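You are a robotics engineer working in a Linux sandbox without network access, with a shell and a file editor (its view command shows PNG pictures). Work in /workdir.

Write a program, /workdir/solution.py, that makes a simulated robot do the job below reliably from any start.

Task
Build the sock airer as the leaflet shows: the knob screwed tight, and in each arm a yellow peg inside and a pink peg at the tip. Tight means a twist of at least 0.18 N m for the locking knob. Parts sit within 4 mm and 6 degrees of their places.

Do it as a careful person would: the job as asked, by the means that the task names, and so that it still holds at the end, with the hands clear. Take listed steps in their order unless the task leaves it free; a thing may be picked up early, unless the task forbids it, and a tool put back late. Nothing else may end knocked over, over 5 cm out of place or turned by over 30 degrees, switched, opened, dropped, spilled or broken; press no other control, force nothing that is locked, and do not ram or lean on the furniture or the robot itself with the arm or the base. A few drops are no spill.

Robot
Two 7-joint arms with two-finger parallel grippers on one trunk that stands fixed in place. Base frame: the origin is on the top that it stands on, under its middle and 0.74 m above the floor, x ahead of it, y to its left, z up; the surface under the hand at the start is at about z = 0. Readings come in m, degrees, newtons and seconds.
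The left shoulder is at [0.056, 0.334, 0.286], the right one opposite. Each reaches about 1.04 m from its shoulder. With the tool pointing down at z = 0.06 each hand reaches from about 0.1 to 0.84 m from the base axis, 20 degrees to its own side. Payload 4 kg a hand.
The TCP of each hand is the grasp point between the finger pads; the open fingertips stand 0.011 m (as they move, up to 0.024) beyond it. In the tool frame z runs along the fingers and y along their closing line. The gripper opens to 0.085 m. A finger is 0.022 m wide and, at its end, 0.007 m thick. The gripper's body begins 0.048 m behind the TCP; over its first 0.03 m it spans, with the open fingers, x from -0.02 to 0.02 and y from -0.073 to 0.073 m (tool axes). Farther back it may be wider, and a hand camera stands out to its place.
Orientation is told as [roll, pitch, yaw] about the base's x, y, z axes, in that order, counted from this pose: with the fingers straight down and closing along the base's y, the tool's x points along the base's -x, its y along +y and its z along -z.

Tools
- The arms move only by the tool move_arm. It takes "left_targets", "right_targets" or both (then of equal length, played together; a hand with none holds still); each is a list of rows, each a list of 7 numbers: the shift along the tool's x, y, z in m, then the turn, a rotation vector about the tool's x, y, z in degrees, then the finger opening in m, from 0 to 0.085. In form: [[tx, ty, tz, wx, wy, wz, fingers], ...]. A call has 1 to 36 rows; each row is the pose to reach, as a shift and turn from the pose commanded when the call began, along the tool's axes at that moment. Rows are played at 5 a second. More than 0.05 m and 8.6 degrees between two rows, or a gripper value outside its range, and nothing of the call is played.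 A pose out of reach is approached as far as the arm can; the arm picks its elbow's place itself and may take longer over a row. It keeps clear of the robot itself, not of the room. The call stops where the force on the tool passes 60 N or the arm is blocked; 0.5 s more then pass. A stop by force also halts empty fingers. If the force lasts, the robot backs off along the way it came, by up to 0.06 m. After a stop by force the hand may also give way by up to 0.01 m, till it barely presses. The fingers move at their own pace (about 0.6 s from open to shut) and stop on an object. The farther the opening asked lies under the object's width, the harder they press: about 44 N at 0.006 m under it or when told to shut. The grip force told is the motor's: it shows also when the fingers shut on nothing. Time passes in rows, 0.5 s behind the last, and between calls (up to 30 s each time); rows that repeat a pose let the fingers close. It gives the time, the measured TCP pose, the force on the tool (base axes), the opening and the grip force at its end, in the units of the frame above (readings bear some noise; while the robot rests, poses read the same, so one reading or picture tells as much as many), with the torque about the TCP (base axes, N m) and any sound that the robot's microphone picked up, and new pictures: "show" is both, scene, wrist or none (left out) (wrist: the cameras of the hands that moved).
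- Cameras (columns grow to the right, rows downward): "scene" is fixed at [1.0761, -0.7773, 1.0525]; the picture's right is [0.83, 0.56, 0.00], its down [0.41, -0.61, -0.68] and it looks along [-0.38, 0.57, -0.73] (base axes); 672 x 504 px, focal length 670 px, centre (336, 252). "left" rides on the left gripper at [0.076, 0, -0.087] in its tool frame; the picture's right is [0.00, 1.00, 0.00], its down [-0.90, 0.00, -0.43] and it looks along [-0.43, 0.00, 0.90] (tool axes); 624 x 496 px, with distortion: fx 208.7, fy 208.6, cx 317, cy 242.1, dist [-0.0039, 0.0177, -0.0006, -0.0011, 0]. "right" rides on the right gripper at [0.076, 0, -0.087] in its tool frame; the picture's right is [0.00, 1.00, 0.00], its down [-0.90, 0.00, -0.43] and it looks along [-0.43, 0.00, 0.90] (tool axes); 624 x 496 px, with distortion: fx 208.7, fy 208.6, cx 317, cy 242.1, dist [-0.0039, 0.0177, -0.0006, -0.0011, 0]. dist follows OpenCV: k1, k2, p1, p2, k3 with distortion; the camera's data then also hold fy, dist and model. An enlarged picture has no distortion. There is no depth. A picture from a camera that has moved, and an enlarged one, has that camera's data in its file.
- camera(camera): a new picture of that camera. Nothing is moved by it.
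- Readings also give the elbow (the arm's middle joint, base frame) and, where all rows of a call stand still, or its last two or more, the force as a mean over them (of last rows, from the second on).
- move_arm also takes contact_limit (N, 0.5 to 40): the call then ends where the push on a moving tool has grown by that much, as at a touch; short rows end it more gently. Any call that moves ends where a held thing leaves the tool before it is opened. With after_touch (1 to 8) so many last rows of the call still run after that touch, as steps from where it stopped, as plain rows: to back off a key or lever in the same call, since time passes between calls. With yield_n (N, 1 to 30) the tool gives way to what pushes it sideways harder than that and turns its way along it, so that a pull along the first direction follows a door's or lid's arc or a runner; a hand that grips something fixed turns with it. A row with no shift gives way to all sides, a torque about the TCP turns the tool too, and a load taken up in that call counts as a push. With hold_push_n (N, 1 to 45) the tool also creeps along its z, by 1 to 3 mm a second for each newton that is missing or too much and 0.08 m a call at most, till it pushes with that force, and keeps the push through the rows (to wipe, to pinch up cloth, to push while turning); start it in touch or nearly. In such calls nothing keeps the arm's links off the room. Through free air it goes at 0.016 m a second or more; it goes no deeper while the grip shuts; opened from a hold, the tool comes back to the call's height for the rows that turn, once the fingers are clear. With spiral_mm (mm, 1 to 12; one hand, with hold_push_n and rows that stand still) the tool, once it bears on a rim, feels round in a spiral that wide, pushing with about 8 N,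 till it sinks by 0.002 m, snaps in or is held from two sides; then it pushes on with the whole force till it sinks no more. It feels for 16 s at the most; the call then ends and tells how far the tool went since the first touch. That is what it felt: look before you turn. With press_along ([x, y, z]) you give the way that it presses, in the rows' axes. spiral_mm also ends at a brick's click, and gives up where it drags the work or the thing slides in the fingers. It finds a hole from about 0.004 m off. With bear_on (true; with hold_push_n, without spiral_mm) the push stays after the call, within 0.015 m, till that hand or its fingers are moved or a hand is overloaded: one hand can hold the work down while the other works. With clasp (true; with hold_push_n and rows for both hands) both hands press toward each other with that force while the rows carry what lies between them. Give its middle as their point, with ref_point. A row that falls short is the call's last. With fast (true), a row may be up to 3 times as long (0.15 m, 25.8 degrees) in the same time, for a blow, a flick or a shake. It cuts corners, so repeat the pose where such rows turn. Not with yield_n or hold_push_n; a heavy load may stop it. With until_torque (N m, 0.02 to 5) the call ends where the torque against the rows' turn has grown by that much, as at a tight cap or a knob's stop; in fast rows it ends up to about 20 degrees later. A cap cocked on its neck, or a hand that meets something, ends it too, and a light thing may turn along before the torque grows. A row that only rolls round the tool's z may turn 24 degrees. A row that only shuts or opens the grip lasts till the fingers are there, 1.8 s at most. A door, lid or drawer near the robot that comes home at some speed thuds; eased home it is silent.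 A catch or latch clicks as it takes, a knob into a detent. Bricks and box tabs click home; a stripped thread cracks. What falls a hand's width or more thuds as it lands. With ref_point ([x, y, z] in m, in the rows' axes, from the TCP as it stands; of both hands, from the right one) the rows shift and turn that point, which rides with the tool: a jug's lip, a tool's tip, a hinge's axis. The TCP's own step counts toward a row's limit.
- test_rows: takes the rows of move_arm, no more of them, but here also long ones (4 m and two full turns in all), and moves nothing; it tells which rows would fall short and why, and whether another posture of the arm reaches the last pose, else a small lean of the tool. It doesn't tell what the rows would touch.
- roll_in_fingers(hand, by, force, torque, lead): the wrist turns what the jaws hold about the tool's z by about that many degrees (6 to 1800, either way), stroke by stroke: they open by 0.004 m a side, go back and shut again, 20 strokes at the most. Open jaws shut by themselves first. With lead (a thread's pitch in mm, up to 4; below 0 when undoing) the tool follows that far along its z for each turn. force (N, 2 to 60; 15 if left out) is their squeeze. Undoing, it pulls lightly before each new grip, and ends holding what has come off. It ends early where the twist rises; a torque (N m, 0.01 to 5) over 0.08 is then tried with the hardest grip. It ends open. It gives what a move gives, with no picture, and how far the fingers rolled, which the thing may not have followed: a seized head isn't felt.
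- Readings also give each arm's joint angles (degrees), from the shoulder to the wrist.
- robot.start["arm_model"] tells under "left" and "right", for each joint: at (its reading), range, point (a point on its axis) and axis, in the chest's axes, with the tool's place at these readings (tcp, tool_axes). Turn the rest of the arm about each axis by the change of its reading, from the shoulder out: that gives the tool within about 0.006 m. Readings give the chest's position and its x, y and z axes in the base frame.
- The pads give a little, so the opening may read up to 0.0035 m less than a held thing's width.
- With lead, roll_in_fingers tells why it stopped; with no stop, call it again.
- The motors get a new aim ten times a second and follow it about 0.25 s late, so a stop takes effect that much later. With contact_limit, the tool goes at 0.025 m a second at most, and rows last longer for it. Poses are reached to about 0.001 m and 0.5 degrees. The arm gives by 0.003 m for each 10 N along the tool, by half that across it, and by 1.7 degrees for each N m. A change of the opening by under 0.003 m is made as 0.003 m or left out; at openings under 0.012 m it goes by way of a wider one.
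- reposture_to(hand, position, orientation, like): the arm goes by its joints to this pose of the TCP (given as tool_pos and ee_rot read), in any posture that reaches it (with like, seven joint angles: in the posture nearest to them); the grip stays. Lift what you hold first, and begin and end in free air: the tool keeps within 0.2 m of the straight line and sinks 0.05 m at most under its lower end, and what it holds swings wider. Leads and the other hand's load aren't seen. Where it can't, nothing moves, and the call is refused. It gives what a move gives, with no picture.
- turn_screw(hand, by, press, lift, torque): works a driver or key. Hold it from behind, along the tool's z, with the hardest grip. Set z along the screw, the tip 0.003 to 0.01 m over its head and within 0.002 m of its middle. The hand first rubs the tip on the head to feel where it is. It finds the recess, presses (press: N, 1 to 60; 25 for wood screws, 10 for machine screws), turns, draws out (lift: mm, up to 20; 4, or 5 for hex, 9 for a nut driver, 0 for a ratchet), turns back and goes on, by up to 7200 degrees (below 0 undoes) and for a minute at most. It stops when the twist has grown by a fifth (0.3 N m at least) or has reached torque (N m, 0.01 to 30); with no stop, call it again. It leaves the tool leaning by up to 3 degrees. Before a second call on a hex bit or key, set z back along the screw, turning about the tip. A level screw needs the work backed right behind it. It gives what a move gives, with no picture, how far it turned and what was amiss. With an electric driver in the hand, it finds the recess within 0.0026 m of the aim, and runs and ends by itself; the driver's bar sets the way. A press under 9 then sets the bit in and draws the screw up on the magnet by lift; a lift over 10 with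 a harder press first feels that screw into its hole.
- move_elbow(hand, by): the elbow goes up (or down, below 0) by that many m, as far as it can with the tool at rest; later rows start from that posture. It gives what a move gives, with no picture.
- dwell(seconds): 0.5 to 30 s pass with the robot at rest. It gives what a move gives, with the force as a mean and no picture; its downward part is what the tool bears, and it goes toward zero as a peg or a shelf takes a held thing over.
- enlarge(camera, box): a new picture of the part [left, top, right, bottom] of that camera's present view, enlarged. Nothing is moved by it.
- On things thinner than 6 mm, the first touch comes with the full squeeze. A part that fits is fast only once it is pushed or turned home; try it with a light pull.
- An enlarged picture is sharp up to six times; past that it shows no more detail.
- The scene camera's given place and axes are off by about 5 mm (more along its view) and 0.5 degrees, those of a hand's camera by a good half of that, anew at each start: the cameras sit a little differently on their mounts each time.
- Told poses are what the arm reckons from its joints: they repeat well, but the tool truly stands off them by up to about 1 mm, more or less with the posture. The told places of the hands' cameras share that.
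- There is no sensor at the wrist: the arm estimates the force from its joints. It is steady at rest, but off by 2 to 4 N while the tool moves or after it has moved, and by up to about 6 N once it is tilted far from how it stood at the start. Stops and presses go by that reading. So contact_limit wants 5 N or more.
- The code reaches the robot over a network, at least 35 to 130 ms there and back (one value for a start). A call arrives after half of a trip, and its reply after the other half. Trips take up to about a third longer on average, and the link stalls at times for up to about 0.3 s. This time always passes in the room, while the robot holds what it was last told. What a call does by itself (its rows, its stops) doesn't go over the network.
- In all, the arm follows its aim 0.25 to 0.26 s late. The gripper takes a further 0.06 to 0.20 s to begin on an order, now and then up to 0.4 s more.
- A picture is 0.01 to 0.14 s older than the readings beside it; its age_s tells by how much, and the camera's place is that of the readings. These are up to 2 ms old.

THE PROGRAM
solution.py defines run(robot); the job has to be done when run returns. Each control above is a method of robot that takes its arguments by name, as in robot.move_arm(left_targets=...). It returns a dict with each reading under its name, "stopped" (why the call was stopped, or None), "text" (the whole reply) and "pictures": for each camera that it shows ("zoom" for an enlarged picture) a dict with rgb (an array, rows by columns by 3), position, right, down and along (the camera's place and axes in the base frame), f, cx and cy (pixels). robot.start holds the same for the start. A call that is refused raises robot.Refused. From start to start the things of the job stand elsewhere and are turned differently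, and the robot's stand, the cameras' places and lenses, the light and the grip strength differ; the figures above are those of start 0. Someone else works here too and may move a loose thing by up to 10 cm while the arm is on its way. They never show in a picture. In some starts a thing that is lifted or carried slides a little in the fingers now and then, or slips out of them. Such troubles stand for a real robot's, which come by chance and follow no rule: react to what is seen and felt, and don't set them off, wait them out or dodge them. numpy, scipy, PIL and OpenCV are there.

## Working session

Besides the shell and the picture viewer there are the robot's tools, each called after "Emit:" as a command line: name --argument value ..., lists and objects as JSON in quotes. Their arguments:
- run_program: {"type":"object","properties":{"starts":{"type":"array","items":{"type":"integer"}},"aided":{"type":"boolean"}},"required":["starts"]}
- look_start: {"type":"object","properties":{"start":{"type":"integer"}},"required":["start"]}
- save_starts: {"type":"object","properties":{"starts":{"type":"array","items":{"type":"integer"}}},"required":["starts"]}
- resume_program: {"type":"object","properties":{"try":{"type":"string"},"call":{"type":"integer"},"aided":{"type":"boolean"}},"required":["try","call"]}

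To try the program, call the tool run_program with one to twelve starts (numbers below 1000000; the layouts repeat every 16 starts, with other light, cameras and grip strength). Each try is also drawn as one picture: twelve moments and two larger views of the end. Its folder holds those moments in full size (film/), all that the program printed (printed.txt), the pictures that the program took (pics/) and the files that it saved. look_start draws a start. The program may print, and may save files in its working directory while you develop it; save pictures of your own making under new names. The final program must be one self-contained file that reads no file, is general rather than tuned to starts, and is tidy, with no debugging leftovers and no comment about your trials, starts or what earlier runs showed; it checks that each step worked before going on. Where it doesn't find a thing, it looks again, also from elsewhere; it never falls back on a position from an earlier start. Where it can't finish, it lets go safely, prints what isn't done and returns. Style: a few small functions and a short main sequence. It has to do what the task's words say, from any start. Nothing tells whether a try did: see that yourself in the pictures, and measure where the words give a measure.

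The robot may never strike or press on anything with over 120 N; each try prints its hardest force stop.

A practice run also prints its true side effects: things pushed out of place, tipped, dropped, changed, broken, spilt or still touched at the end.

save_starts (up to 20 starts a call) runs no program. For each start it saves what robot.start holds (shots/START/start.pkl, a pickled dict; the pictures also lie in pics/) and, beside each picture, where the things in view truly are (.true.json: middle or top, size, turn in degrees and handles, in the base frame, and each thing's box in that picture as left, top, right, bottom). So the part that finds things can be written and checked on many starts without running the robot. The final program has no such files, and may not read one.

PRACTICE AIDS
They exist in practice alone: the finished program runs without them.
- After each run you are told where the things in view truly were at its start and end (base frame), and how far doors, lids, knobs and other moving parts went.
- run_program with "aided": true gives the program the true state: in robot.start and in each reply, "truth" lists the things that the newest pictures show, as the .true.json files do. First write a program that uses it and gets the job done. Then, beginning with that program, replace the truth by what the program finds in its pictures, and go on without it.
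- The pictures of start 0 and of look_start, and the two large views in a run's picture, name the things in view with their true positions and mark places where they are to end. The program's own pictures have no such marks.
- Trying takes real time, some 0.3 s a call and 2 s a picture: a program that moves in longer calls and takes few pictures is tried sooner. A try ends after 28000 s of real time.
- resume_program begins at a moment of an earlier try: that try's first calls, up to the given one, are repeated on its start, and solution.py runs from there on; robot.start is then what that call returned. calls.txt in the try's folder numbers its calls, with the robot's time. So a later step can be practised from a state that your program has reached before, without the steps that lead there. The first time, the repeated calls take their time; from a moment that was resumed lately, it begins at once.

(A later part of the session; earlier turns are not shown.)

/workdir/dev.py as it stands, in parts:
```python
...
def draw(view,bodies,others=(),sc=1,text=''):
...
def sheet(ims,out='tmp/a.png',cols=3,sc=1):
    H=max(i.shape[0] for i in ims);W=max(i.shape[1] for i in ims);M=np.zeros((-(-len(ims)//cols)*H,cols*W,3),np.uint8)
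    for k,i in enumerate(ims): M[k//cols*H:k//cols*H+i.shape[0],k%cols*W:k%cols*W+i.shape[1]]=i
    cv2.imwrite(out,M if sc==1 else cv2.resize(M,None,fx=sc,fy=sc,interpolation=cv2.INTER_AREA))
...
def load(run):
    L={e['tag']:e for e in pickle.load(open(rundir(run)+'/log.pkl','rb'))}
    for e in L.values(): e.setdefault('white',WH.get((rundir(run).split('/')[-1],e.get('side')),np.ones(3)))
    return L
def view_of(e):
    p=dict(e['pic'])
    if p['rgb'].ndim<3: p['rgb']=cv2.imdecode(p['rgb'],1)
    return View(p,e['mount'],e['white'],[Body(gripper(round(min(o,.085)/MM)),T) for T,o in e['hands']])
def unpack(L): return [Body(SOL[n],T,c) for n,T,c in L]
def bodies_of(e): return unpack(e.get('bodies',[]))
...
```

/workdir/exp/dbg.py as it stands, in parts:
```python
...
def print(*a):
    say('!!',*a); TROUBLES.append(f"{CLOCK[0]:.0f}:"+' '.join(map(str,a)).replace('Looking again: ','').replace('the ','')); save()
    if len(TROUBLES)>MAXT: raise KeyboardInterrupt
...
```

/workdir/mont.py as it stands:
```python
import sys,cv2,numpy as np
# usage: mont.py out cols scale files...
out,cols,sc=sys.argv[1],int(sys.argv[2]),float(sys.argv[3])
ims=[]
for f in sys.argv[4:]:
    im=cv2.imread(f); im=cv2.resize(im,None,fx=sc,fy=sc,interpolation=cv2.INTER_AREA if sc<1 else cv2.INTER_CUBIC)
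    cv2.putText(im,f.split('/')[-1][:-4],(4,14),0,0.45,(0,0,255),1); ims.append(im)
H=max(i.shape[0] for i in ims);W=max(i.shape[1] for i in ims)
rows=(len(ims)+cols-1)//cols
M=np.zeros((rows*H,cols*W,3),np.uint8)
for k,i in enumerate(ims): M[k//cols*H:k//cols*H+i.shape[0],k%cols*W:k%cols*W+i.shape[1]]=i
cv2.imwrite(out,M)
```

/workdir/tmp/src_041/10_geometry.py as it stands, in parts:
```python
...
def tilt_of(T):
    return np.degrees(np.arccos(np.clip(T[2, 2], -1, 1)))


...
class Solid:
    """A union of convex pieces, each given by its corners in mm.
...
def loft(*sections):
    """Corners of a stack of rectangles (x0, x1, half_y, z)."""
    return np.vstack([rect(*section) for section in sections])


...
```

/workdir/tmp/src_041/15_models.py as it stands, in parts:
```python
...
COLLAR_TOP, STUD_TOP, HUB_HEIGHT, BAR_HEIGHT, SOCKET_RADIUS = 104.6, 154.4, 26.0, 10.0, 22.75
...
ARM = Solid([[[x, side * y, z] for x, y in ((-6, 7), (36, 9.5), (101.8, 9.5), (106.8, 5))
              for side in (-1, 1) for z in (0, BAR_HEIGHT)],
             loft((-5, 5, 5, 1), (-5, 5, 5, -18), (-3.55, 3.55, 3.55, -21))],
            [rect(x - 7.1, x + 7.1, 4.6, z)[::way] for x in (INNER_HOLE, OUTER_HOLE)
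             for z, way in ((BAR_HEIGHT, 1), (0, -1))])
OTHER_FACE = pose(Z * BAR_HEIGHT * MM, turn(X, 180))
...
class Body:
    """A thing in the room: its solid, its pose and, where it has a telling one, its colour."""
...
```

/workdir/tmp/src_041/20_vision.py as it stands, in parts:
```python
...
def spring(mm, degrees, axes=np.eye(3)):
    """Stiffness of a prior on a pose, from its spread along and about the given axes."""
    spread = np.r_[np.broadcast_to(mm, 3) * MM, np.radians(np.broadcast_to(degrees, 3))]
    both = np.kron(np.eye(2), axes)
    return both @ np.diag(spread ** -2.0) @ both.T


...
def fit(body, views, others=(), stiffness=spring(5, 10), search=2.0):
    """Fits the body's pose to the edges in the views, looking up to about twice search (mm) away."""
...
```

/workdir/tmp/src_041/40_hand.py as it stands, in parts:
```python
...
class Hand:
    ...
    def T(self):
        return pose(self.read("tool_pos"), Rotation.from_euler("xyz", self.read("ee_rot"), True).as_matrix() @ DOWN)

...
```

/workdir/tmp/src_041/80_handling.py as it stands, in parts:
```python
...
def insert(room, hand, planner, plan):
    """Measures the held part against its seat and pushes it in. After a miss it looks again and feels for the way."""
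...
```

```bash
cd /workdir && grep -n -E "!!|>> |plan |idn " runs/045_start176/trace.txt | cut -c1-230 | sed -n 1,140p | awk 'NR>0' | grep -v -E ">> (enter|push|inspect|insert|leave_in_seat)" | tail -75
```

```text
153: 181.8/ 245 >> pick_up  arm
154: 181.8/ 246   plan pickup {'cost': 0.993, 'part': array([ 414., -410.,   29.]), 'hand': 'right', 'grasp': ((1, 15, 1), 19), 'opening': 33, 'onward': True} 0.1s
158: 186.0/ 250  idn v49 measure_loose<pick_up arm p=[ 413.6 -409.5   28.6] yaw=96.0 tilt=0.6 score=0.97 seen=336 cov=1.00 d=[-0.2  0.8  0.1  0.2 -0.6  0.1] 0.1s
159: 186.0/ 250   plan pickup {'cost': 0.817, 'part': array([ 414., -410.,   29.]), 'hand': 'right', 'grasp': ((1, 15, 1), 19), 'opening': 33, 'onward': True} 0.1s
200: 214.8/ 295 >> pick_up  arm
201: 214.8/ 295   plan pickup {'cost': 0.096, 'part': array([ 597., -388.,   29.]), 'hand': 'right', 'grasp': ((1, 0, 1), 19), 'opening': 33, 'onward': True} 0.1s
205: 218.6/ 300  idn v55 measure_loose<pick_up arm p=[ 596.9 -387.8   28.3] yaw=96.6 tilt=0.2 score=0.92 seen=328 cov=1.00 d=[ 0.   0.3 -0.2  0.1 -0.4 -0.1] 0.2s
206: 218.6/ 300   plan pickup {'cost': 0.061, 'part': array([ 597., -388.,   28.]), 'hand': 'right', 'grasp': ((1, 0, 1), 19), 'opening': 33, 'onward': True} 0.1s
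248: 249.9/ 352 >> pick_up  arm
249: 249.9/ 352   plan pickup {'cost': 0.209, 'part': array([ 550., -396.,   29.]), 'hand': 'right', 'grasp': ((1, 0, -1), 19), 'opening': 33, 'onward': True} 0.2s
253: 253.1/ 356  idn v61 measure_loose<pick_up arm p=[ 550.  -396.2   28.1] yaw=96.0 tilt=1.8 score=0.94 seen=322 cov=1.00 d=[ 0.1 -0.3 -1.   0.6 -2.6 -0.1] 0.1s
254: 253.1/ 356   plan pickup {'cost': 0.706, 'part': array([ 550., -396.,   28.]), 'hand': 'right', 'grasp': ((1, 0, -1), 19), 'opening': 33, 'onward': True} 0.1s
294: 279.5/ 403 >> drive_home  arm
314: 288.0/ 416 >> pick_up  arm
315: 288.0/ 416   plan pickup {'cost': 0.558, 'part': array([ 497., -422.,   29.]), 'hand': 'right', 'grasp': ((1, 0, -1), 19), 'opening': 33, 'onward': True} 0.1s
319: 291.7/ 421  idn v69 measure_loose<pick_up arm p=[ 496.7 -422.6   28.8] yaw=86.7 tilt=0.6 score=0.93 seen=334 cov=1.00 d=[-0.8 -0.4 -0.2 -0.  -1.  -0.1] 0.2s
320: 291.7/ 421   plan pickup {'cost': 0.569, 'part': array([ 497., -423.,   29.]), 'hand': 'right', 'grasp': ((1, 0, -1), 19), 'opening': 33, 'onward': True} 0.1s
361: 321.0/ 469 !! Looking again: the arm is not seen in its seat.
362: 321.0/ 469 >> take_stock 
375: 342.3/ 495 >> look_down 
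396: 362.2/ 518 !! Looking again: the arm is not seen in its seat.
397: 362.2/ 518 >> take_stock 
410: 385.0/ 544 >> look_down 
413: 389.6/ 550 >> survey  arm
414: 389.6/ 550 >> explore    
417: 393.1/ 558  idn v99 explore<survey arm p=[ 669.3 -419.9   26.1] yaw=169.0 tilt=87.7 score=0.85 seen=403 cov=1.00  2.4s
418: 393.1/ 563  idn v100 explore<survey arm p=[ 614.3 -369.5   25. ] yaw=12.0 tilt=0.0 score=0.00 seen=0 cov=1.00  2.6s
419: 393.1/ 569  idn v101 explore<survey arm p=[ 324.3 -492.    25. ] yaw=81.0 tilt=0.0 score=0.00 seen=0 cov=1.00  3.1s
420: 393.1/ 575  idn v102 explore<survey arm p=[ 671.8 -392.    25. ] yaw=87.0 tilt=0.0 score=0.00 seen=0 cov=1.00  2.6s
421: 393.1/ 581  idn v103 explore<survey arm p=[ 711.8 -524.5   25. ] yaw=87.0 tilt=0.0 score=0.00 seen=0 cov=1.00  2.8s
422: 393.1/ 587  idn v104 explore<survey arm p=[ 711.8 -262.    25. ] yaw=90.0 tilt=0.0 score=0.00 seen=0 cov=1.00  3.1s
423: 393.1/ 593  idn v105 explore<survey arm p=[ 299.3 -432.    25. ] yaw=12.0 tilt=0.0 score=0.00 seen=0 cov=1.00  2.8s
424: 393.1/ 599  idn v106 explore<survey arm p=[ 591.8 -287.    25. ] yaw=9.0 tilt=0.0 score=0.00 seen=0 cov=1.00  2.9s
425: 393.1/ 604  idn v107 explore<survey arm p=[ 659.3 -354.5   25. ] yaw=84.0 tilt=0.0 score=0.00 seen=0 cov=1.00  2.4s
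426: 393.1/ 610  idn v108 explore<survey arm p=[ 681.8 -464.5   25. ] yaw=105.0 tilt=0.0 score=0.00 seen=0 cov=1.00  2.5s
427: 393.1/ 610 >> explore    
431: 427.3/ 620  idn v111 explore<survey locking knob p=[445.  294.4   4.5] yaw=68.2 tilt=0.1 score=0.75 seen=337 cov=1.00  0.8s
432: 427.3/ 622  idn v112 explore<survey yellow peg p=[524.9 266.9  38. ] yaw=90.2 tilt=0.2 score=0.97 seen=74 cov=1.00  0.2s
433: 427.3/ 623  idn v113 explore<survey yellow peg p=[569.9 223.2  38. ] yaw=90.1 tilt=0.1 score=0.96 seen=78 cov=1.00  0.2s
434: 427.3/ 624  idn v114 explore<survey yellow peg p=[525.1 179.1  38. ] yaw=90.2 tilt=0.1 score=0.97 seen=72 cov=1.00  0.1s
435: 427.3/ 625  idn v115 explore<survey yellow peg p=[569.6 310.9  38. ] yaw=90.1 tilt=0.2 score=0.95 seen=85 cov=1.00  0.2s
436: 427.3/ 626  idn v116 explore<survey yellow peg p=[614.6 267.1  38. ] yaw=90.2 tilt=0.3 score=0.96 seen=89 cov=1.00  0.1s
437: 427.3/ 628  idn v117 explore<survey yellow peg p=[613.   97.6  32.9] yaw=-26.9 tilt=0.2 score=0.85 seen=140 cov=1.00  1.3s
438: 427.3/ 630  idn v118 explore<survey pink peg p=[524.9 223.1  38. ] yaw=90.1 tilt=0.1 score=0.98 seen=71 cov=1.00  0.1s
439: 427.3/ 631  idn v119 explore<survey pink peg p=[569.8 267.   38. ] yaw=90.3 tilt=0.2 score=0.97 seen=80 cov=1.00  0.2s
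440: 427.3/ 633  idn v120 explore<survey pink peg p=[614.7 223.3  38. ] yaw=90.1 tilt=0.5 score=0.96 seen=86 cov=1.00  0.2s
441: 427.3/ 635  idn v121 explore<survey pink peg p=[497.2 343.2  37.3] yaw=144.7 tilt=4.1 score=0.84 seen=111 cov=1.00  1.2s
442: 427.3/ 637  idn v122 explore<survey pink peg p=[614.4 311.   38. ] yaw=90.2 tilt=0.5 score=0.96 seen=94 cov=1.00  0.1s
443: 427.3/ 639  idn v123 explore<survey pink peg p=[541.2 118.3  33.3] yaw=49.2 tilt=0.1 score=0.89 seen=110 cov=1.00  1.4s
444: 427.3/ 639 >> explore    
447: 442.4/ 651  idn v125 explore<survey arm p=[ 384.4 -303.6   25. ] yaw=105.0 tilt=0.0 score=0.00 seen=0 cov=1.00  3.0s
448: 442.4/ 657  idn v126 explore<survey arm p=[ 656.9 -281.1   25. ] yaw=111.0 tilt=0.0 score=0.00 seen=0 cov=1.00  2.9s
449: 442.4/ 663  idn v127 explore<survey arm p=[481.9  11.4  25. ] yaw=99.0 tilt=0.0 score=0.00 seen=0 cov=1.00  3.3s
450: 442.4/ 670  idn v128 explore<survey arm p=[824.4 148.9  25. ] yaw=84.0 tilt=0.0 score=0.00 seen=0 cov=1.00  3.0s
451: 442.4/ 675  idn v129 explore<survey arm p=[ 646.9 -326.1   25. ] yaw=96.0 tilt=0.0 score=0.00 seen=0 cov=1.00  2.5s
452: 442.4/ 680  idn v130 explore<survey arm p=[ 604.4 -363.6   25. ] yaw=174.0 tilt=0.0 score=0.00 seen=0 cov=1.00  2.7s
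453: 442.4/ 685  idn v131 explore<survey arm p=[ 594.4 -286.1   25. ] yaw=6.0 tilt=0.0 score=0.00 seen=0 cov=1.00  2.5s
454: 442.4/ 691  idn v132 explore<survey arm p=[824.4 188.9  25. ] yaw=93.0 tilt=0.0 score=0.00 seen=0 cov=1.00  3.2s
455: 442.4/ 697  idn v133 explore<survey arm p=[709.4  96.4  25. ] yaw=87.0 tilt=0.0 score=0.00 seen=0 cov=1.00  3.2s
456: 442.4/ 704  idn v134 explore<survey arm p=[ 524.4 -168.6   25. ] yaw=72.0 tilt=0.0 score=0.00 seen=0 cov=1.00  3.5s
457: 442.4/ 704 >> explore    
460: 476.6/ 716  idn v137 explore<survey arm p=[ 718.1 -620.6   25. ] yaw=87.0 tilt=0.0 score=0.00 seen=0 cov=1.00  2.8s
461: 476.6/ 722  idn v138 explore<survey arm p=[ 395.6 -325.6   25. ] yaw=99.0 tilt=0.0 score=0.00 seen=0 cov=1.00  3.1s
462: 476.6/ 727  idn v139 explore<survey arm p=[ 603.1 -368.1   25. ] yaw=6.0 tilt=0.0 score=0.00 seen=0 cov=1.00  2.6s
463: 476.6/ 733  idn v140 explore<survey arm p=[ 438.1 -303.1   25. ] yaw=6.0 tilt=0.0 score=0.00 seen=0 cov=1.00  2.9s
464: 476.6/ 739  idn v141 explore<survey arm p=[ 718.1 -525.6   25. ] yaw=87.0 tilt=0.0 score=0.00 seen=0 cov=1.00  3.2s
465: 476.6/ 745  idn v142 explore<survey arm p=[ 718.1 -265.6   25. ] yaw=87.0 tilt=0.0 score=0.00 seen=0 cov=1.00  2.9s
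466: 476.6/ 751  idn v143 explore<survey arm p=[ 648.1 -303.1   25. ] yaw=93.0 tilt=0.0 score=0.00 seen=0 cov=1.00  3.0s
467: 476.6/ 757  idn v144 explore<survey arm p=[ 498.1 -668.1   25. ] yaw=0.0 tilt=0.0 score=0.00 seen=0 cov=1.00  3.0s
468: 476.6/ 762  idn v145 explore<survey arm p=[ 448.1 -383.1   25. ] yaw=6.0 tilt=0.0 score=0.00 seen=0 cov=1.00  2.4s
469: 476.6/ 769  idn v146 explore<survey arm p=[ 660.6 -343.1   25. ] yaw=84.0 tilt=0.0 score=0.00 seen=0 cov=1.00  3.5s
470: 476.6/ 769 >> pick_up  arm
471: 476.6/ 771   plan handover {'cost': 2.334, 'grasp': ((3, 0, 1), 19), 'opening': 39, 'release': 24} 1.1s
472: 476.6/ 772   plan handover {'cost': 1.966, 'grasp': ((3, 15, -1), 19), 'opening': 39, 'release': 24} 0.6s
473: 476.6/ 772   plan pickup {'cost': 7.375, 'part': array([ 669., -420.,   26.]), 'hand': 'right', 'grasp': ((5, 15, -1), 10), 'opening': 19, 'onward': True} 3.0s
```

```bash
cd /workdir && grep -n -B14 -A22 "fit v101 measure_held" runs/040_start178/trace.txt | cut -c1-200; sed -n '474,700p' runs/045_start176/trace.txt | grep -E "!!|>> |plan |idn " | grep -v "score=0.00" | grep -v -E ">> (enter|push|inspect|insert|leave_in_seat)" | cut -c1-200 | tail -42
```

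```text
363- 402.1/ 489  fit v100 measure_loose<pick_up ARM p=[ 467.8 -431.6   28.5] yaw=76.3 tilt=3.2 score=0.11 seen=333 cov=1.00 d=[-0.  0. -0. -0. -0.  0.] 0.0s
364- 402.1/ 489  idn v100 measure_loose<pick_up arm p=[ 468.9 -432.8   28.3] yaw=76.3 tilt=0.7 score=0.94 seen=323 cov=1.00 d=[ 1.1 -1.2 -0.2 -0.9 -2.3 -0. ] 0.1s
365- 402.1/ 490   plan pickup {'cost': 0.727, 'part': array([ 469., -433.,   28.]), 'hand': 'right', 'grasp': ((1, 0, -1), 19), 'opening': 33, 'onward': True} 0.2s
366- 403.5/ 490    c285 r 1 trim<grip p=[ 480.8 -386.3   80.1] F=[-0.1  0.   0.2] op=33.3  
367- 404.4/ 492    c286 r 1 trim<grip p=[ 480.2 -388.    80.5] F=[-1.2 -0.4  0.1] op=33.3  
368- 405.2/ 492    c287 r 1 trim<grip p=[ 481.1 -386.5   80.6] F=[-0.4 -2.  -0.3] op=33.3  
369- 406.9/ 494    c288 r 1 grip<pick_up p=[ 480.5 -387.5   55.6] F=[-0.3 -0.1  0.9] op=33.3  
370- 407.8/ 494    c289 r 1 trim<grip p=[ 480.1 -387.5   55.8] F=[ 0.  -0.4 -1. ] op=33.3  
371- 408.8/ 495    c290 r 1 trim<grip p=[ 480.7 -387.6   56. ] F=[ 0.9 -2.1 -0.2] op=33.3  
372- 409.6/ 496    c291 r 1 trim<grip p=[ 479.6 -387.    54.9] F=[ 0.3 -1.1 -0.1] op=33.3  
373- 410.9/ 497    c292 r 1 fingers<grip p=[ 479.8 -387.    54.9] F=[ 0.2 -1.2 -0.1] op=18.7  
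374- 413.3/ 500    c293 r 1 pick_up<next_step p=[ 481.2 -387.4   96. ] F=[-0.8 -1.6 -1. ] op=18.7  
375- 415.1/ 502    c294 r 2 pick_up<next_step p=[ 480.6 -386.8  154.5] F=[-0.7 -1.3 -0.7] op=18.7  
376- 415.1/ 503  fit v101 held_fit<measure_held ARM p=[ 469.  -432.5  128.4] yaw=76.2 tilt=1.0 score=0.85 seen=281 cov=1.00 d=[-0.7  0.3  0.2 -0.1  0.  -0.2] 0.1s
377: 415.1/ 503  fit v101 measure_held<deliver ARM p=[ 469.2 -432.4  138.4] yaw=76.2 tilt=179.2 score=0.86 seen=307 cov=1.00 d=[-0.   0.  -0.  -0.  -0.2 -0. ] 0.0s
378- 415.1/ 503   plan handover {'cost': 2.4, 'grasp': ((3, 0, 1), 19), 'opening': 39, 'release': 33} 0.1s
379- 415.1/ 503 >> pass_over  right 
380- 419.2/ 509    c296 r 15 travel<go p=[508.7 -19.2 340.7] F=[-0.4 -0.9 -3.4] op=18.7 [-27.  50. -43. 104. -74.  62. -10.] 
381- 419.2/ 510  fit v102 held_fit<measure_held ARM p=[530.3  -3.1 298.6] yaw=179.9 tilt=90.0 score=0.88 seen=306 cov=1.00 d=[ 0.1 -0.4 -0.5  0.   0.1 -0. ] 0.1s
382- 419.2/ 510  fit v102 measure_held<pass_over ARM p=[530.3   7.1 298.6] yaw=-179.8 tilt=90.1 score=0.84 seen=279 cov=1.00 d=[-0.   0.2  0.   0.1 -0.   0.1] 0.0s
383- 422.3/ 514    c298 l 2 rise<change_posture p=[424.6 539.7 361.4] F=[-0.2  0.5  1.1] op=39.5  
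384- 431.1/ 525    c299 l reposture_to repose<change_posture p=[489.3  80.8 378.3] F=[ 0.9  0.1 -0.1] op=39.5 [-42.  50. -56. 106. -62.  60. 160.] 
385- 432.2/ 526    c300 l 2 travel<pass_over p=[489.   79.5 379.1] F=[ 1.6 -0.5  0.6] op=39.5  
386- 432.2/ 527  fit v103 held_fit<measure_held ARM p=[530.7  -0.5 295.9] yaw=178.5 tilt=90.6 score=0.89 seen=321 cov=1.00 d=[ 0.4  2.6 -2.6 -0.6  0.1 -0.3] 0.1s
387- 432.2/ 527  fit v103 measure_held<pass_over ARM p=[530.7   9.5 295.8] yaw=178.4 tilt=89.6 score=0.78 seen=344 cov=1.00 d=[-0.   0.   0.   0.2 -0.  -0.4] 0.0s
388- 433.3/ 528    c302 l 1 trim<grip p=[489.8  49.5 375. ] F=[-0.5 -0.8  2. ] op=39.5  
389- 434.2/ 529    c303 l 1 trim<grip p=[489.7  48.9 375.8] F=[ 0.7 -0.3  1.4] op=39.5  
390- 435.0/ 530    c304 l 1 trim<grip p=[490.6  49.5 376. ] F=[ 0.8 -0.2  1.5] op=39.5  
391- 436.6/ 532    c305 l 1 grip<pass_over p=[489.4  23.6 375. ] F=[0.9 0.  1.9] op=39.5  
392- 437.5/ 533    c306 l 1 trim<grip p=[490.4  24.6 376.1] F=[0.2 0.4 2. ] op=39.5  
393- 438.3/ 534    c307 l 1 trim<grip p=[489.7  23.8 375.8] F=[0.5 0.1 1.9] op=39.5  
394- 439.2/ 535    c308 l 1 trim<grip p=[489.8  23.9 375.8] F=[0.8 0.2 1. ] op=39.5  
395- 440.2/ 537    c309 l 1 fingers<grip p=[490.   24.  375.9] F=[ 1.1 -0.7  2.1] op=19.2  
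396- 441.2/ 538    c310 r 1 fingers<let_go p=[508.6 -19.8 340.1] F=[ 0.4 -0.2 -3.6] op=33.3  
397- 442.3/ 540    c311 r 2 let_go<pass_over p=[509.3 -80.4 340.1] F=[ 1.1 -0.2 -3.9] op=33.3  
398- 442.3/ 541  fit v104 held_fit<measure_held ARM p=[530.3  -0.8 295.1] yaw=179.0 tilt=90.6 score=0.79 seen=237 cov=1.00 d=[ 0.1 -0.  -0.5  0.  -0.1  0.5] 0.1s
399- 442.3/ 541  fit v104 measure_held<deliver ARM p=[530.3   9.1 295.1] yaw=178.8 tilt=89.2 score=0.79 seen=217 cov=1.00 d=[-0.  -0.1  0.  -0.2 -0.   0.2] 0.0s
 632.0/ 997  idn v181 explore<survey pink peg p=[496.9 343.3  37.4] yaw=144.6 tilt=4.1 score=0.86 seen=124 cov=1.00  1.3s
 632.0/1000  idn v182 explore<survey pink peg p=[614.3 311.2  38. ] yaw=90.3 tilt=0.3 score=0.96 seen=93 cov=1.00  0.2s
 632.0/1002  idn v183 explore<survey pink peg p=[541.  118.4  33.3] yaw=49.2 tilt=0.1 score=0.89 seen=97 cov=1.00  1.3s
 632.0/1002 >> explore    
 645.8/1013  idn v185 explore<survey arm p=[479.7  54.9  24.4] yaw=-81.6 tilt=174.0 score=0.66 seen=346 cov=1.00  3.4s
 645.8/1013 >> pick_up  arm
 645.8/1014   plan handover {'cost': 0.0, 'grasp': ((1, 0, 1), 19), 'opening': 39, 'release': 24} 0.0s
 645.8/1014   plan pickup {'cost': 6.588, 'part': array([480.,  55.,  24.]), 'hand': 'right', 'grasp': ((12, 195, 1), 10), 'opening': 24, 'onward': True} 0.4s
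 651.6/1019  idn v186 measure_loose<pick_up arm p=[480.4  55.4  14.9] yaw=-81.3 tilt=162.2 score=0.90 seen=165 cov=1.00 d=[  0.7   0.5  -9.5  -7.3 -22.7   1.2] 0.2s
 651.6/1019   plan handover {'cost': 0.0, 'grasp': ((1, 0, 1), 19), 'opening': 39, 'release': 24} 0.0s
 651.6/1019   plan pickup {'cost': 7.526, 'part': array([480.,  55.,  15.]), 'hand': 'right', 'grasp': ((12, 180, 1), 10), 'opening': 24, 'onward': True} 0.1s
 654.3/1025  idn v187 measure_loose<pick_up arm p=[482.   50.7  18.9] yaw=-82.4 tilt=169.0 score=0.76 seen=143 cov=1.00 d=[ 1.6 -4.7  4.   5.6  5.9 -1.5] 2.9s
 654.3/1025   plan handover {'cost': 0.0, 'grasp': ((1, 0, 1), 19), 'opening': 39, 'release': 24} 0.0s
 654.3/1025   plan pickup {'cost': 6.717, 'part': array([482.,  51.,  19.]), 'hand': 'right', 'grasp': ((12, 180, 1), 10), 'opening': 24, 'onward': True} 0.1s
 659.6/1032 !! Looking again: the arm is not where it was.
 659.6/1032 >> take_stock 
 659.6/1032 >> withdraw right 
 687.4/1063 >> look_down 
 692.7/1068 >> survey  arm
 692.7/1068 >> explore    
 695.8/1129 >> explore    
 731.1/1138  idn v210 explore<survey locking knob p=[445.7 295.1   4.7] yaw=2.5 tilt=0.1 score=0.71 seen=352 cov=1.00  0.9s
 731.1/1140  idn v211 explore<survey yellow peg p=[525.3 267.4  38. ] yaw=90.2 tilt=0.3 score=0.95 seen=74 cov=1.00  0.2s
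 731.1/1141  idn v212 explore<survey yellow peg p=[570.2 223.6  38. ] yaw=89.7 tilt=0.5 score=0.80 seen=74 cov=1.00  0.2s
 731.1/1142  idn v213 explore<survey yellow peg p=[525.6 179.5  38. ] yaw=89.9 tilt=0.1 score=0.97 seen=73 cov=1.00  0.2s
 731.1/1143  idn v214 explore<survey yellow peg p=[570.  311.5  38. ] yaw=90.2 tilt=0.3 score=0.77 seen=80 cov=1.00  0.3s
 731.1/1144  idn v215 explore<survey yellow peg p=[615.1 267.7  38. ] yaw=90.2 tilt=0.2 score=0.96 seen=82 cov=1.00  0.1s
 731.1/1146  idn v216 explore<survey yellow peg p=[613.3  98.4  33.4] yaw=153.1 tilt=0.1 score=0.88 seen=142 cov=1.00  1.4s
 731.1/1148  idn v217 explore<survey pink peg p=[525.5 223.5  38. ] yaw=90.1 tilt=0.3 score=0.96 seen=72 cov=1.00  0.1s
 731.1/1149  idn v218 explore<survey pink peg p=[569.8 267.6  38. ] yaw=90.4 tilt=1.5 score=0.93 seen=74 cov=1.00  0.2s
 731.1/1150  idn v219 explore<survey pink peg p=[615.2 223.7  38. ] yaw=90.2 tilt=0.2 score=0.95 seen=81 cov=1.00  0.1s
 731.1/1151  idn v220 explore<survey pink peg p=[497.4 343.9  37.1] yaw=144.9 tilt=3.7 score=0.89 seen=88 cov=1.00  1.2s
 731.1/1153  idn v221 explore<survey pink peg p=[614.9 311.6  38. ] yaw=90.2 tilt=0.3 score=0.88 seen=88 cov=1.00  0.2s
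 731.1/1155  idn v222 explore<survey pink peg p=[541.7 118.8  33.2] yaw=49.1 tilt=0.1 score=0.88 seen=118 cov=1.00  1.2s
 731.1/1155 >> explore    
 741.1/1163  idn v224 explore<survey arm p=[479.5  54.9  12.2] yaw=-81.0 tilt=161.9 score=0.94 seen=342 cov=1.00  3.3s
 741.1/1163 >> pick_up  arm
 741.1/1164   plan handover {'cost': 0.0, 'grasp': ((1, 0, -1), 19), 'opening': 39, 'release': 33} 0.0s
 741.1/1164   plan pickup {'cost': 9.919, 'part': array([479.,  55.,  12.]), 'hand': 'left', 'grasp': ((3, 180, -1), 19), 'opening': 33, 'onward': True} 0.7s
 749.9/1171  idn v225 measure_loose<pick_up arm p=[479.5  55.   11.8] yaw=-81.1 tilt=161.9 score=0.96 seen=353 cov=1.00 d=[ 0.   0.1 -0.4  0.2 -0.1 -0.1] 0.1s
 749.9/1171   plan handover {'cost': 0.0, 'grasp': ((1, 0, -1), 19), 'opening': 39, 'release': 33} 0.0s
 749.9/1171   plan pickup {'cost': 9.348, 'part': array([479.,  55.,  12.]), 'hand': 'left', 'grasp': ((3, 180, -1), 19), 'opening': 33, 'onward': True} 0.1s
```

```bash
cd /workdir && sed -n '350,364p;400,440p' runs/040_start178/trace.txt | grep -v -E "^ *[0-9.]+/ *[0-9]+    c[0-9]+ . 1 trim" | cut -c1-190; cat > tmp/t62.py <<'EOF'
import sys; sys.path.insert(0,"/workdir")
from dev import *
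L=load('040_start178'); ims=[]
for t in ('v100','v101','v102','v103','v104','v105'):
    e=L[t]; v=view_of(e); ims.append(draw(v,bodies_of(e)[-2:-1] if t!='v100' else bodies_of(e)[-1:],text=t))
sheet(ims,sc=0.7)
EOF
python3 tmp/t62.py
```

```text
 386.2/ 470  idn v91 explore<survey yellow peg p=[568.9 260.4  38. ] yaw=89.8 tilt=0.1 score=0.96 seen=84 cov=1.00  0.1s
 386.2/ 472  idn v92 explore<survey yellow peg p=[614.1 216.6  38. ] yaw=90.2 tilt=0.4 score=0.88 seen=87 cov=1.00  0.2s
 386.2/ 473  idn v93 explore<survey yellow peg p=[614.3 128.9  38. ] yaw=89.9 tilt=0.4 score=0.92 seen=85 cov=1.00  0.2s
 386.2/ 474  idn v94 explore<survey pink peg p=[524.2 172.6  38. ] yaw=90.1 tilt=0.1 score=0.74 seen=71 cov=1.00  0.2s
 386.2/ 475  idn v95 explore<survey pink peg p=[569.  216.5  38. ] yaw=89.9 tilt=0.1 score=0.85 seen=79 cov=1.00  0.2s
 386.2/ 476  idn v96 explore<survey pink peg p=[569.2 128.6  38. ] yaw=89.9 tilt=0.1 score=0.69 seen=77 cov=1.00  0.2s
 386.2/ 477  idn v97 explore<survey pink peg p=[614.1 172.7  38. ] yaw=90.0 tilt=0.2 score=0.91 seen=85 cov=1.00  0.2s
 386.2/ 479  idn v98 explore<survey pink peg p=[457.7 351.3  32.5] yaw=49.7 tilt=0.1 score=0.79 seen=147 cov=1.00  1.4s
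 386.2/ 482  idn v99 explore<survey pink peg p=[573.5 372.7  33.6] yaw=160.1 tilt=0.1 score=0.83 seen=164 cov=1.00  1.3s
 386.2/ 482 >> pick_up  arm
 386.2/ 482   plan pickup {'cost': 0.731, 'part': array([ 468., -432.,   28.]), 'hand': 'right', 'grasp': ((1, 0, -1), 19), 'opening': 33, 'onward': True} 0.1s
 398.1/ 486    c282 l 11 travel<park p=[424.9 538.8 361.5] F=[0.2 1.1 0.4] op=85.3 [-23.  15.  10.  80.  -2.  86.   3.] 
 402.1/ 488    c283 r 13 travel<go p=[ 483.6 -388.7  113. ] F=[-0.5 -0.9 -0.3] op=33.3 [-12.  32.  -6. 103.   3.  48. -98.] 
 402.1/ 489  fit v100 measure_loose<pick_up ARM p=[ 467.8 -431.6   28.5] yaw=76.3 tilt=3.2 score=0.11 seen=333 cov=1.00 d=[-0.  0. -0. -0. -0.  0.] 0.0s
 402.1/ 489  idn v100 measure_loose<pick_up arm p=[ 468.9 -432.8   28.3] yaw=76.3 tilt=0.7 score=0.94 seen=323 cov=1.00 d=[ 1.1 -1.2 -0.2 -0.9 -2.3 -0. ] 0.1s
 442.3/ 541 >> insert  left  
 446.7/ 546    c313 r 13 travel<park p=[ 425.6 -538.7  360.2] F=[-1.5 -0.5 -0.8] op=33.3 [-45.  16. -22.  78.   6.  86.  -6.] 
 449.4/ 549    c314 r reposture_to repose<park p=[ 423.4 -539.9  359.5] F=[-0.6 -0.8 -2. ] op=33.3 [-31.  15.  -1.  79.   0.  86.   0.] 
 453.3/ 555    c315 l 16 travel<go p=[550.3 -20.8 222.7] F=[0.7 0.8 1.9] op=19.2 [ 26.  46. -24.  55.  17.  82. 133.] 
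 453.3/ 556  fit v105 held_fit<measure_held ARM p=[639.4 -18.6 197.3] yaw=-178.8 tilt=0.2 score=0.91 seen=231 cov=1.00 d=[-1.3 -0.1 -1.6  0.2  0.2  0.1] 0.1s
 453.3/ 556  fit v105 measure_held<sight_seat ARM p=[639.4 -18.6 207.3] yaw=-178.8 tilt=179.7 score=0.91 seen=211 cov=1.00 d=[-0.1  0.  -0.1  0.2  0.1  0. ] 0.0s
 453.3/ 558  fit v106 measure_seat<sight_seat blueHUB p=[ 581.6 -103.1  104.9] yaw=1.4 tilt=1.8 score=0.85 seen=338 cov=1.00 d=[ 1.4  0.7  0.3 -0.8  1.7  0. ] 0.2s
 455.2/ 560    c318 l 3 try_seat<insert p=[ 470.4 -106.1  224.1] F=[0.7 2.1 0.5] op=19.2  
 455.2/ 560 >> enter left  
 457.6/ 563    c319 l 1 enter<try_seat p=[ 470.1 -105.9  180.7] F=[-0.2  1.8  1.9] op=19.2  
 461.7/ 569    c323 l 5 enter<try_seat p=[ 470.1 -105.   171.6] F=[-1.6  0.7  1.4] op=19.2  
 461.7/ 569 << enter [-0.2  1.8  1.9]
 461.7/ 569 >> push left arm   
 462.5/ 571    c324 l 1 push<try_seat p=[ 469.9 -104.9  164.9] F=[-0.9  0.7  1.3] op=19.2  
 463.4/ 573    c325 l 1 push<try_seat p=[ 469.8 -105.3  159.1] F=[1.1 0.9 1.5] op=19.2  
 464.2/ 574    c326 l 1 push<try_seat p=[ 469.6 -105.7  154.3] F=[-2.7  1.   5.4] op=19.2  
 465.1/ 576    c327 l 1 push<try_seat p=[ 469.4 -105.8  153.8] F=[-2.5  1.3  6. ] op=19.2  
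 465.9/ 578    c328 l 1 push<try_seat p=[ 469.1 -106.2  152.1] F=[-3.2  2.3  6.4] op=18.7  
 466.8/ 580    c329 l 1 push<try_seat p=[ 469.6 -105.9  153.2] F=[-2.5  0.5  2.9] op=18.7  
 466.8/ 580 << push 0.0184
 466.8/ 581  fit v107 held_fit<measure_held ARM p=[ 559.4 -102.7  130. ] yaw=-178.4 tilt=1.4 score=0.78 seen=253 cov=1.00 d=[ 0.7  0.8  2.1  0.2 -1.6  0.4] 0.1s
 466.8/ 581  fit v107 measure_held<try_seat ARM p=[ 559.2 -102.8  140.1] yaw=-178.4 tilt=178.5 score=0.78 seen=229 cov=1.00 d=[ 0.  -0.   0.1  0.  -0.1 -0. ] 0.0s
 466.8/ 581 >> leave_in_seat  left 
 468.1/ 582    c331 l 1 fingers<let_go p=[ 470.4 -105.3  151.9] F=[-0.9  0.4  0.7] op=33.3  
 469.3/ 583    c332 l 2 let_go<leave_in_seat p=[ 470.1 -105.5  212.5] F=[0.1 0.6 0.2] op=33.3  
 469.3/ 583 >> inspect  arm left
 469.3/ 584  fit v108 seated_fit<inspect ARM p=[ 558.4 -102.8  130.6] yaw=-178.8 tilt=2.3 score=0.83 seen=328 cov=1.00 d=[-1.2  0.5  0.   0.2 -2.3 -0.2] 0.2s
 469.3/ 584 << inspect home True
 469.3/ 584 >> pick_up  arm
 469.3/ 584   plan pickup {'cost': 0.749, 'part': array([ 605., -489.,   21.]), 'hand': 'right', 'grasp': ((1, 0, -1), 19), 'opening': 33, 'onward': True} 0.1s
 476.0/ 589    c334 l 28 travel<park p=[421.6 540.3 361.3] F=[ 0.3 -0.2 -0.3] op=33.3 [-11.  15.  27.  80.  -7.  86.   7.] 
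 478.1/ 591    c335 l reposture_to repose<park p=[423.6 540.1 359.9] F=[0.2 0.7 0. ] op=33.3 [-29.  15.   1.  80.  -0.  86.   0.] 
 481.3/ 593    c336 r 12 travel<go p=[ 613.9 -452.   109.3] F=[ 0.2 -1.  -0.7] op=33.3 [-11.  46.   9.  75. -13.  62. -75.] 
 481.3/ 594  fit v109 measure_loose<pick_up ARM p=[ 605.1 -489.4   21.4] yaw=81.8 tilt=5.5 score=0.11 seen=333 cov=1.00 d=[ 0. -0. -0. -0.  0. -0.] 0.0s
 481.3/ 594  idn v109 measure_loose<pick_up arm p=[ 606.5 -490.1   21.4] yaw=81.7 tilt=5.2 score=0.98 seen=333 cov=1.00 d=[ 1.4 -0.8  0.  -0.3  0.  -0.1] 0.1s
 481.3/ 594   plan pickup {'cost': 0.102, 'part': array([ 606., -490.,   21.]), 'hand': 'right', 'grasp': ((1, 0, -1), 19), 'opening': 33, 'onward': True} 0.0s
```

View /workdir/tmp/a.png

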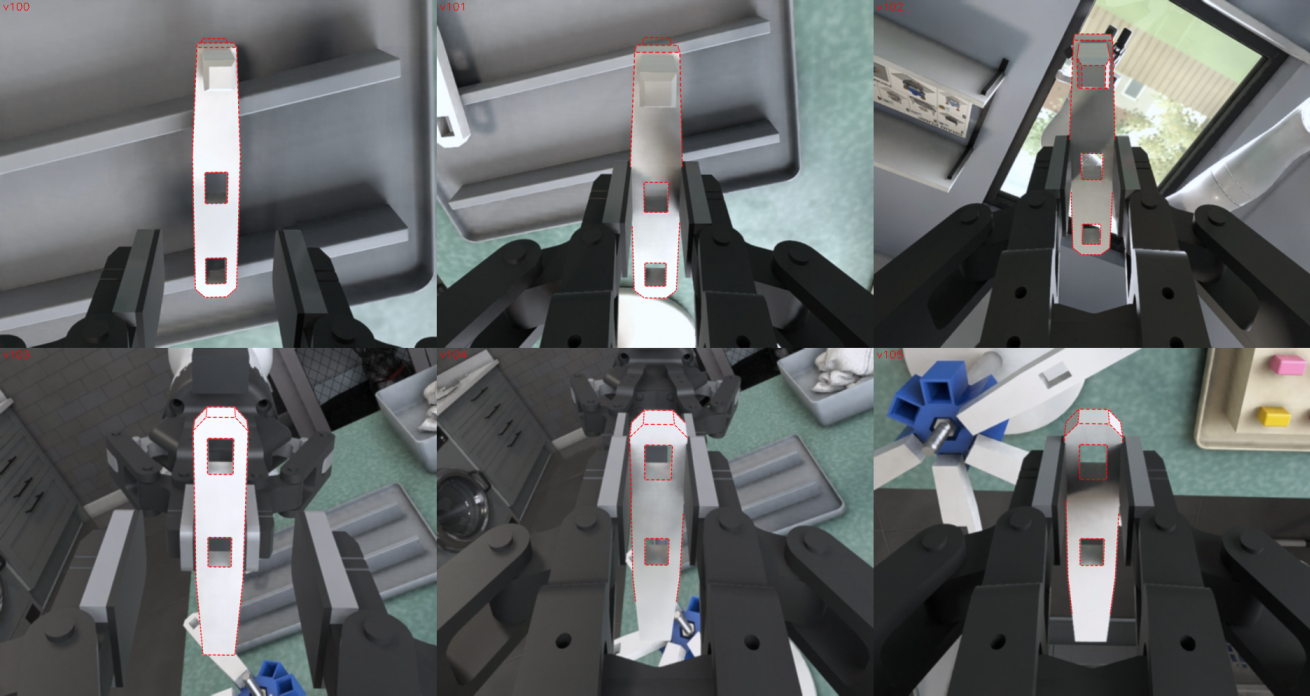

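```bash
cd /workdir && cat > tmp/t63.py <<'EOF'
import sys; sys.path.insert(0,"/workdir")
from dev import *
import os
TENON=Solid([loft((-5, 5, 5, -1), (-5, 5, 5, -18), (-3.55, 3.55, 3.55, -21))],step=1.5)
BAR=Solid([[[x, side * y, z] for x, y in ((-6, 7), (36, 9.5), (101.8, 9.5), (106.8, 5)) for side in (-1, 1) for z in (0, BAR_HEIGHT)]])
def tenon(T,view,others):
    return fit(Body(TENON,T),[view],[Body(BAR,T),*others],spring(0.3,0.3),0.5)
rows=[]
for f in sorted(glob.glob('runs/*/log.pkl')):
    run=f.split('/')[1]
    if int(run[:3])<28: continue
    try: L=load(run)
    except Exception as x: continue
    for t,e in L.items():
        if not e['why'].startswith(('measure_held','measure_loose','explore')): continue
        B=[(b,fi) for b,fi in zip(bodies_of(e),e['fits']) if b.solid is ARM]
        if not B: continue
        b,fi=B[-2] if e['why'].startswith('measure_held') and len(B)>1 else B[-1]
        if fi[1]<0.6: continue
        v=view_of(e); others=[o for o in unpack(e['things']) if not (o.solid is ARM and np.linalg.norm(o.middle-b.middle)<0.02)]
        a,c=tenon(b.T,v,others),tenon(b.T@OTHER_FACE,v,others)
        rows.append((run,t,e['why'][:12],round(tilt_of(b.T)),round(a.score,2),round(a.seen),round(c.score,2),round(c.seen),round(c.evidence-a.evidence,1)))
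pickle.dump(rows,open('tmp/tenon.pkl','wb'))
print(len(rows),np.percentile([r[-1] for r in rows],[1,10,50,90,97,99]))
for r in rows:
    if r[-1]>0: print(r)
EOF
time python3 tmp/t63.py
```

```text
982 [-47.53 -31.8  -19.5   -7.61   0.     2.23]
('028_start134', 'v51', 'measure_held', 0, 0, 0, np.float64(0.39), 52, np.float64(2.1))
('028_start134', 'v65', 'measure_held', 2, 0, 0, np.float64(0.39), 90, np.float64(3.4))
('028_start136', 'v75', 'measure_held', 1, 0, 0, np.float64(0.39), 65, np.float64(2.8))
('031_start139', 'v51', 'measure_held', 0, 0, 0, np.float64(0.38), 65, np.float64(1.9))
('032_start152', 'v75', 'measure_held', 1, 0, 0, np.float64(0.42), 65, np.float64(4.7))
('036_start134', 'v51', 'measure_held', 0, 0, 0, np.float64(0.38), 57, np.float64(1.8))
('036_start140', 'v75', 'measure_held', 45, 0, 0, np.float64(0.82), 2, np.float64(1.1))
('036_start159', 'v53', 'measure_held', 0, 0, 0, np.float64(0.38), 70, np.float64(1.8))
('037_start167', 'v18', 'explore<surv', 76, np.float64(0.23), 34, np.float64(0.75), 60, np.float64(28.4))
('037_start167', 'v65', 'measure_held', 2, 0, 0, np.float64(0.37), 88, np.float64(2.0))
('037_start175', 'v83', 'measure_held', 0, 0, 0, np.float64(0.41), 96, np.float64(5.8))
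('040_start178', 'v83', 'explore<surv', 3, 0, 0, np.float64(0.56), 65, np.float64(13.4))
('040_start178', 'v100', 'measure_loos', 1, np.float64(0.05), 13, np.float64(0.63), 73, np.float64(24.0))
('040_start178', 'v101', 'measure_held', 1, np.float64(0.21), 14, np.float64(0.68), 67, np.float64(24.4))
('041_start108', 'v47', 'measure_held', 3, 0, 0, np.float64(0.35), 70, np.float64(0.3))
('041_start108', 'v75', 'measure_held', 46, 0, 0, np.float64(0.58), 6, np.float64(1.3))
('041_start169', 'v53', 'measure_held', 5, 0, 0, np.float64(0.38), 92, np.float64(2.8))
('045_start176', 'v59', 'measure_held', 3, 0, 0, np.float64(0.36), 79, np.float64(1.0))
('045_start176', 'v185', 'explore<surv', 174, np.float64(0.27), 70, 0, 0, np.float64(5.9))
real	0m36.895s
user	0m34.099s
sys	0m2.131s
```

```bash
cd /workdir && ls runs/043_start176/pics | grep png | sed 's/_.*//' | sort -n | awk '$1>=270 && $1<=345' | tr '\n' ' '; echo; sed -n '270,345p' runs/043_start176/calls.txt | awk '{printf "%s:%s:%s ", $1,$2,substr($4,1,3)}'; python3 mont.py tmp/a.png 4 0.55 $(for n in 275 282 293 295 298 303 311 322 324 326 330 334; do ls runs/043_start176/pics/*.png | grep "/0*${n}_" | head -1; done)
```

```text
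276 279 282 293 295 298 302 304 306 309 312 314 317 318 322 324 333 335 337 340 342 344 
270:346.3:mov 271:346.4:enl 272:349.6:mov 273:351.5:mov 274:351.6:enl 275:353.7:mov 276:353.8:enl 277:355.2:mov 278:355.3:enl 279:362.4:mov 280:367.0:mov 281:367.0:enl 282:367.7:enl 283:373.3:mov 284:376.8:mov 285:376.9:enl 286:381.4:mov 287:381.5:enl 288:382.7:mov 289:384.0:mov 290:384.8:mov 291:386.2:mov 292:387.8:mov 293:391.2:mov 294:394.8:mov 295:394.8:enl 296:397.6:mov 297:397.7:enl 298:399.9:mov 299:399.9:enl 300:403.2:mov 301:405.8:mov 302:405.9:enl 303:407.9:mov 304:408.0:enl 305:410.1:mov 306:410.2:enl 307:416.4:mov 308:421.0:mov 309:421.1:enl 310:421.7:enl 311:425.8:mov 312:425.8:enl 313:428.6:mov 314:428.7:enl 315:431.0:mov 316:431.1:enl 317:434.3:mov 318:436.9:mov 319:436.9:enl 320:439.0:mov 321:439.0:enl 322:440.4:mov 323:440.5:enl 324:447.6:mov 325:449.0:rep 326:452.8:mov 327:452.9:enl 328:457.5:mov 329:460.7:mov 330:461.8:mov 331:462.9:mov 332:463.9:mov 333:466.5:mov 334:466.5:enl 335:466.6:enl 336:467.1:enl 337:469.5:enl 338:471.8:enl 339:474.0:enl 340:476.4:enl 341:478.4:enl 342:480.6:enl 343:482.8:enl 344:485.2:enl 345:487.9:enl 
```

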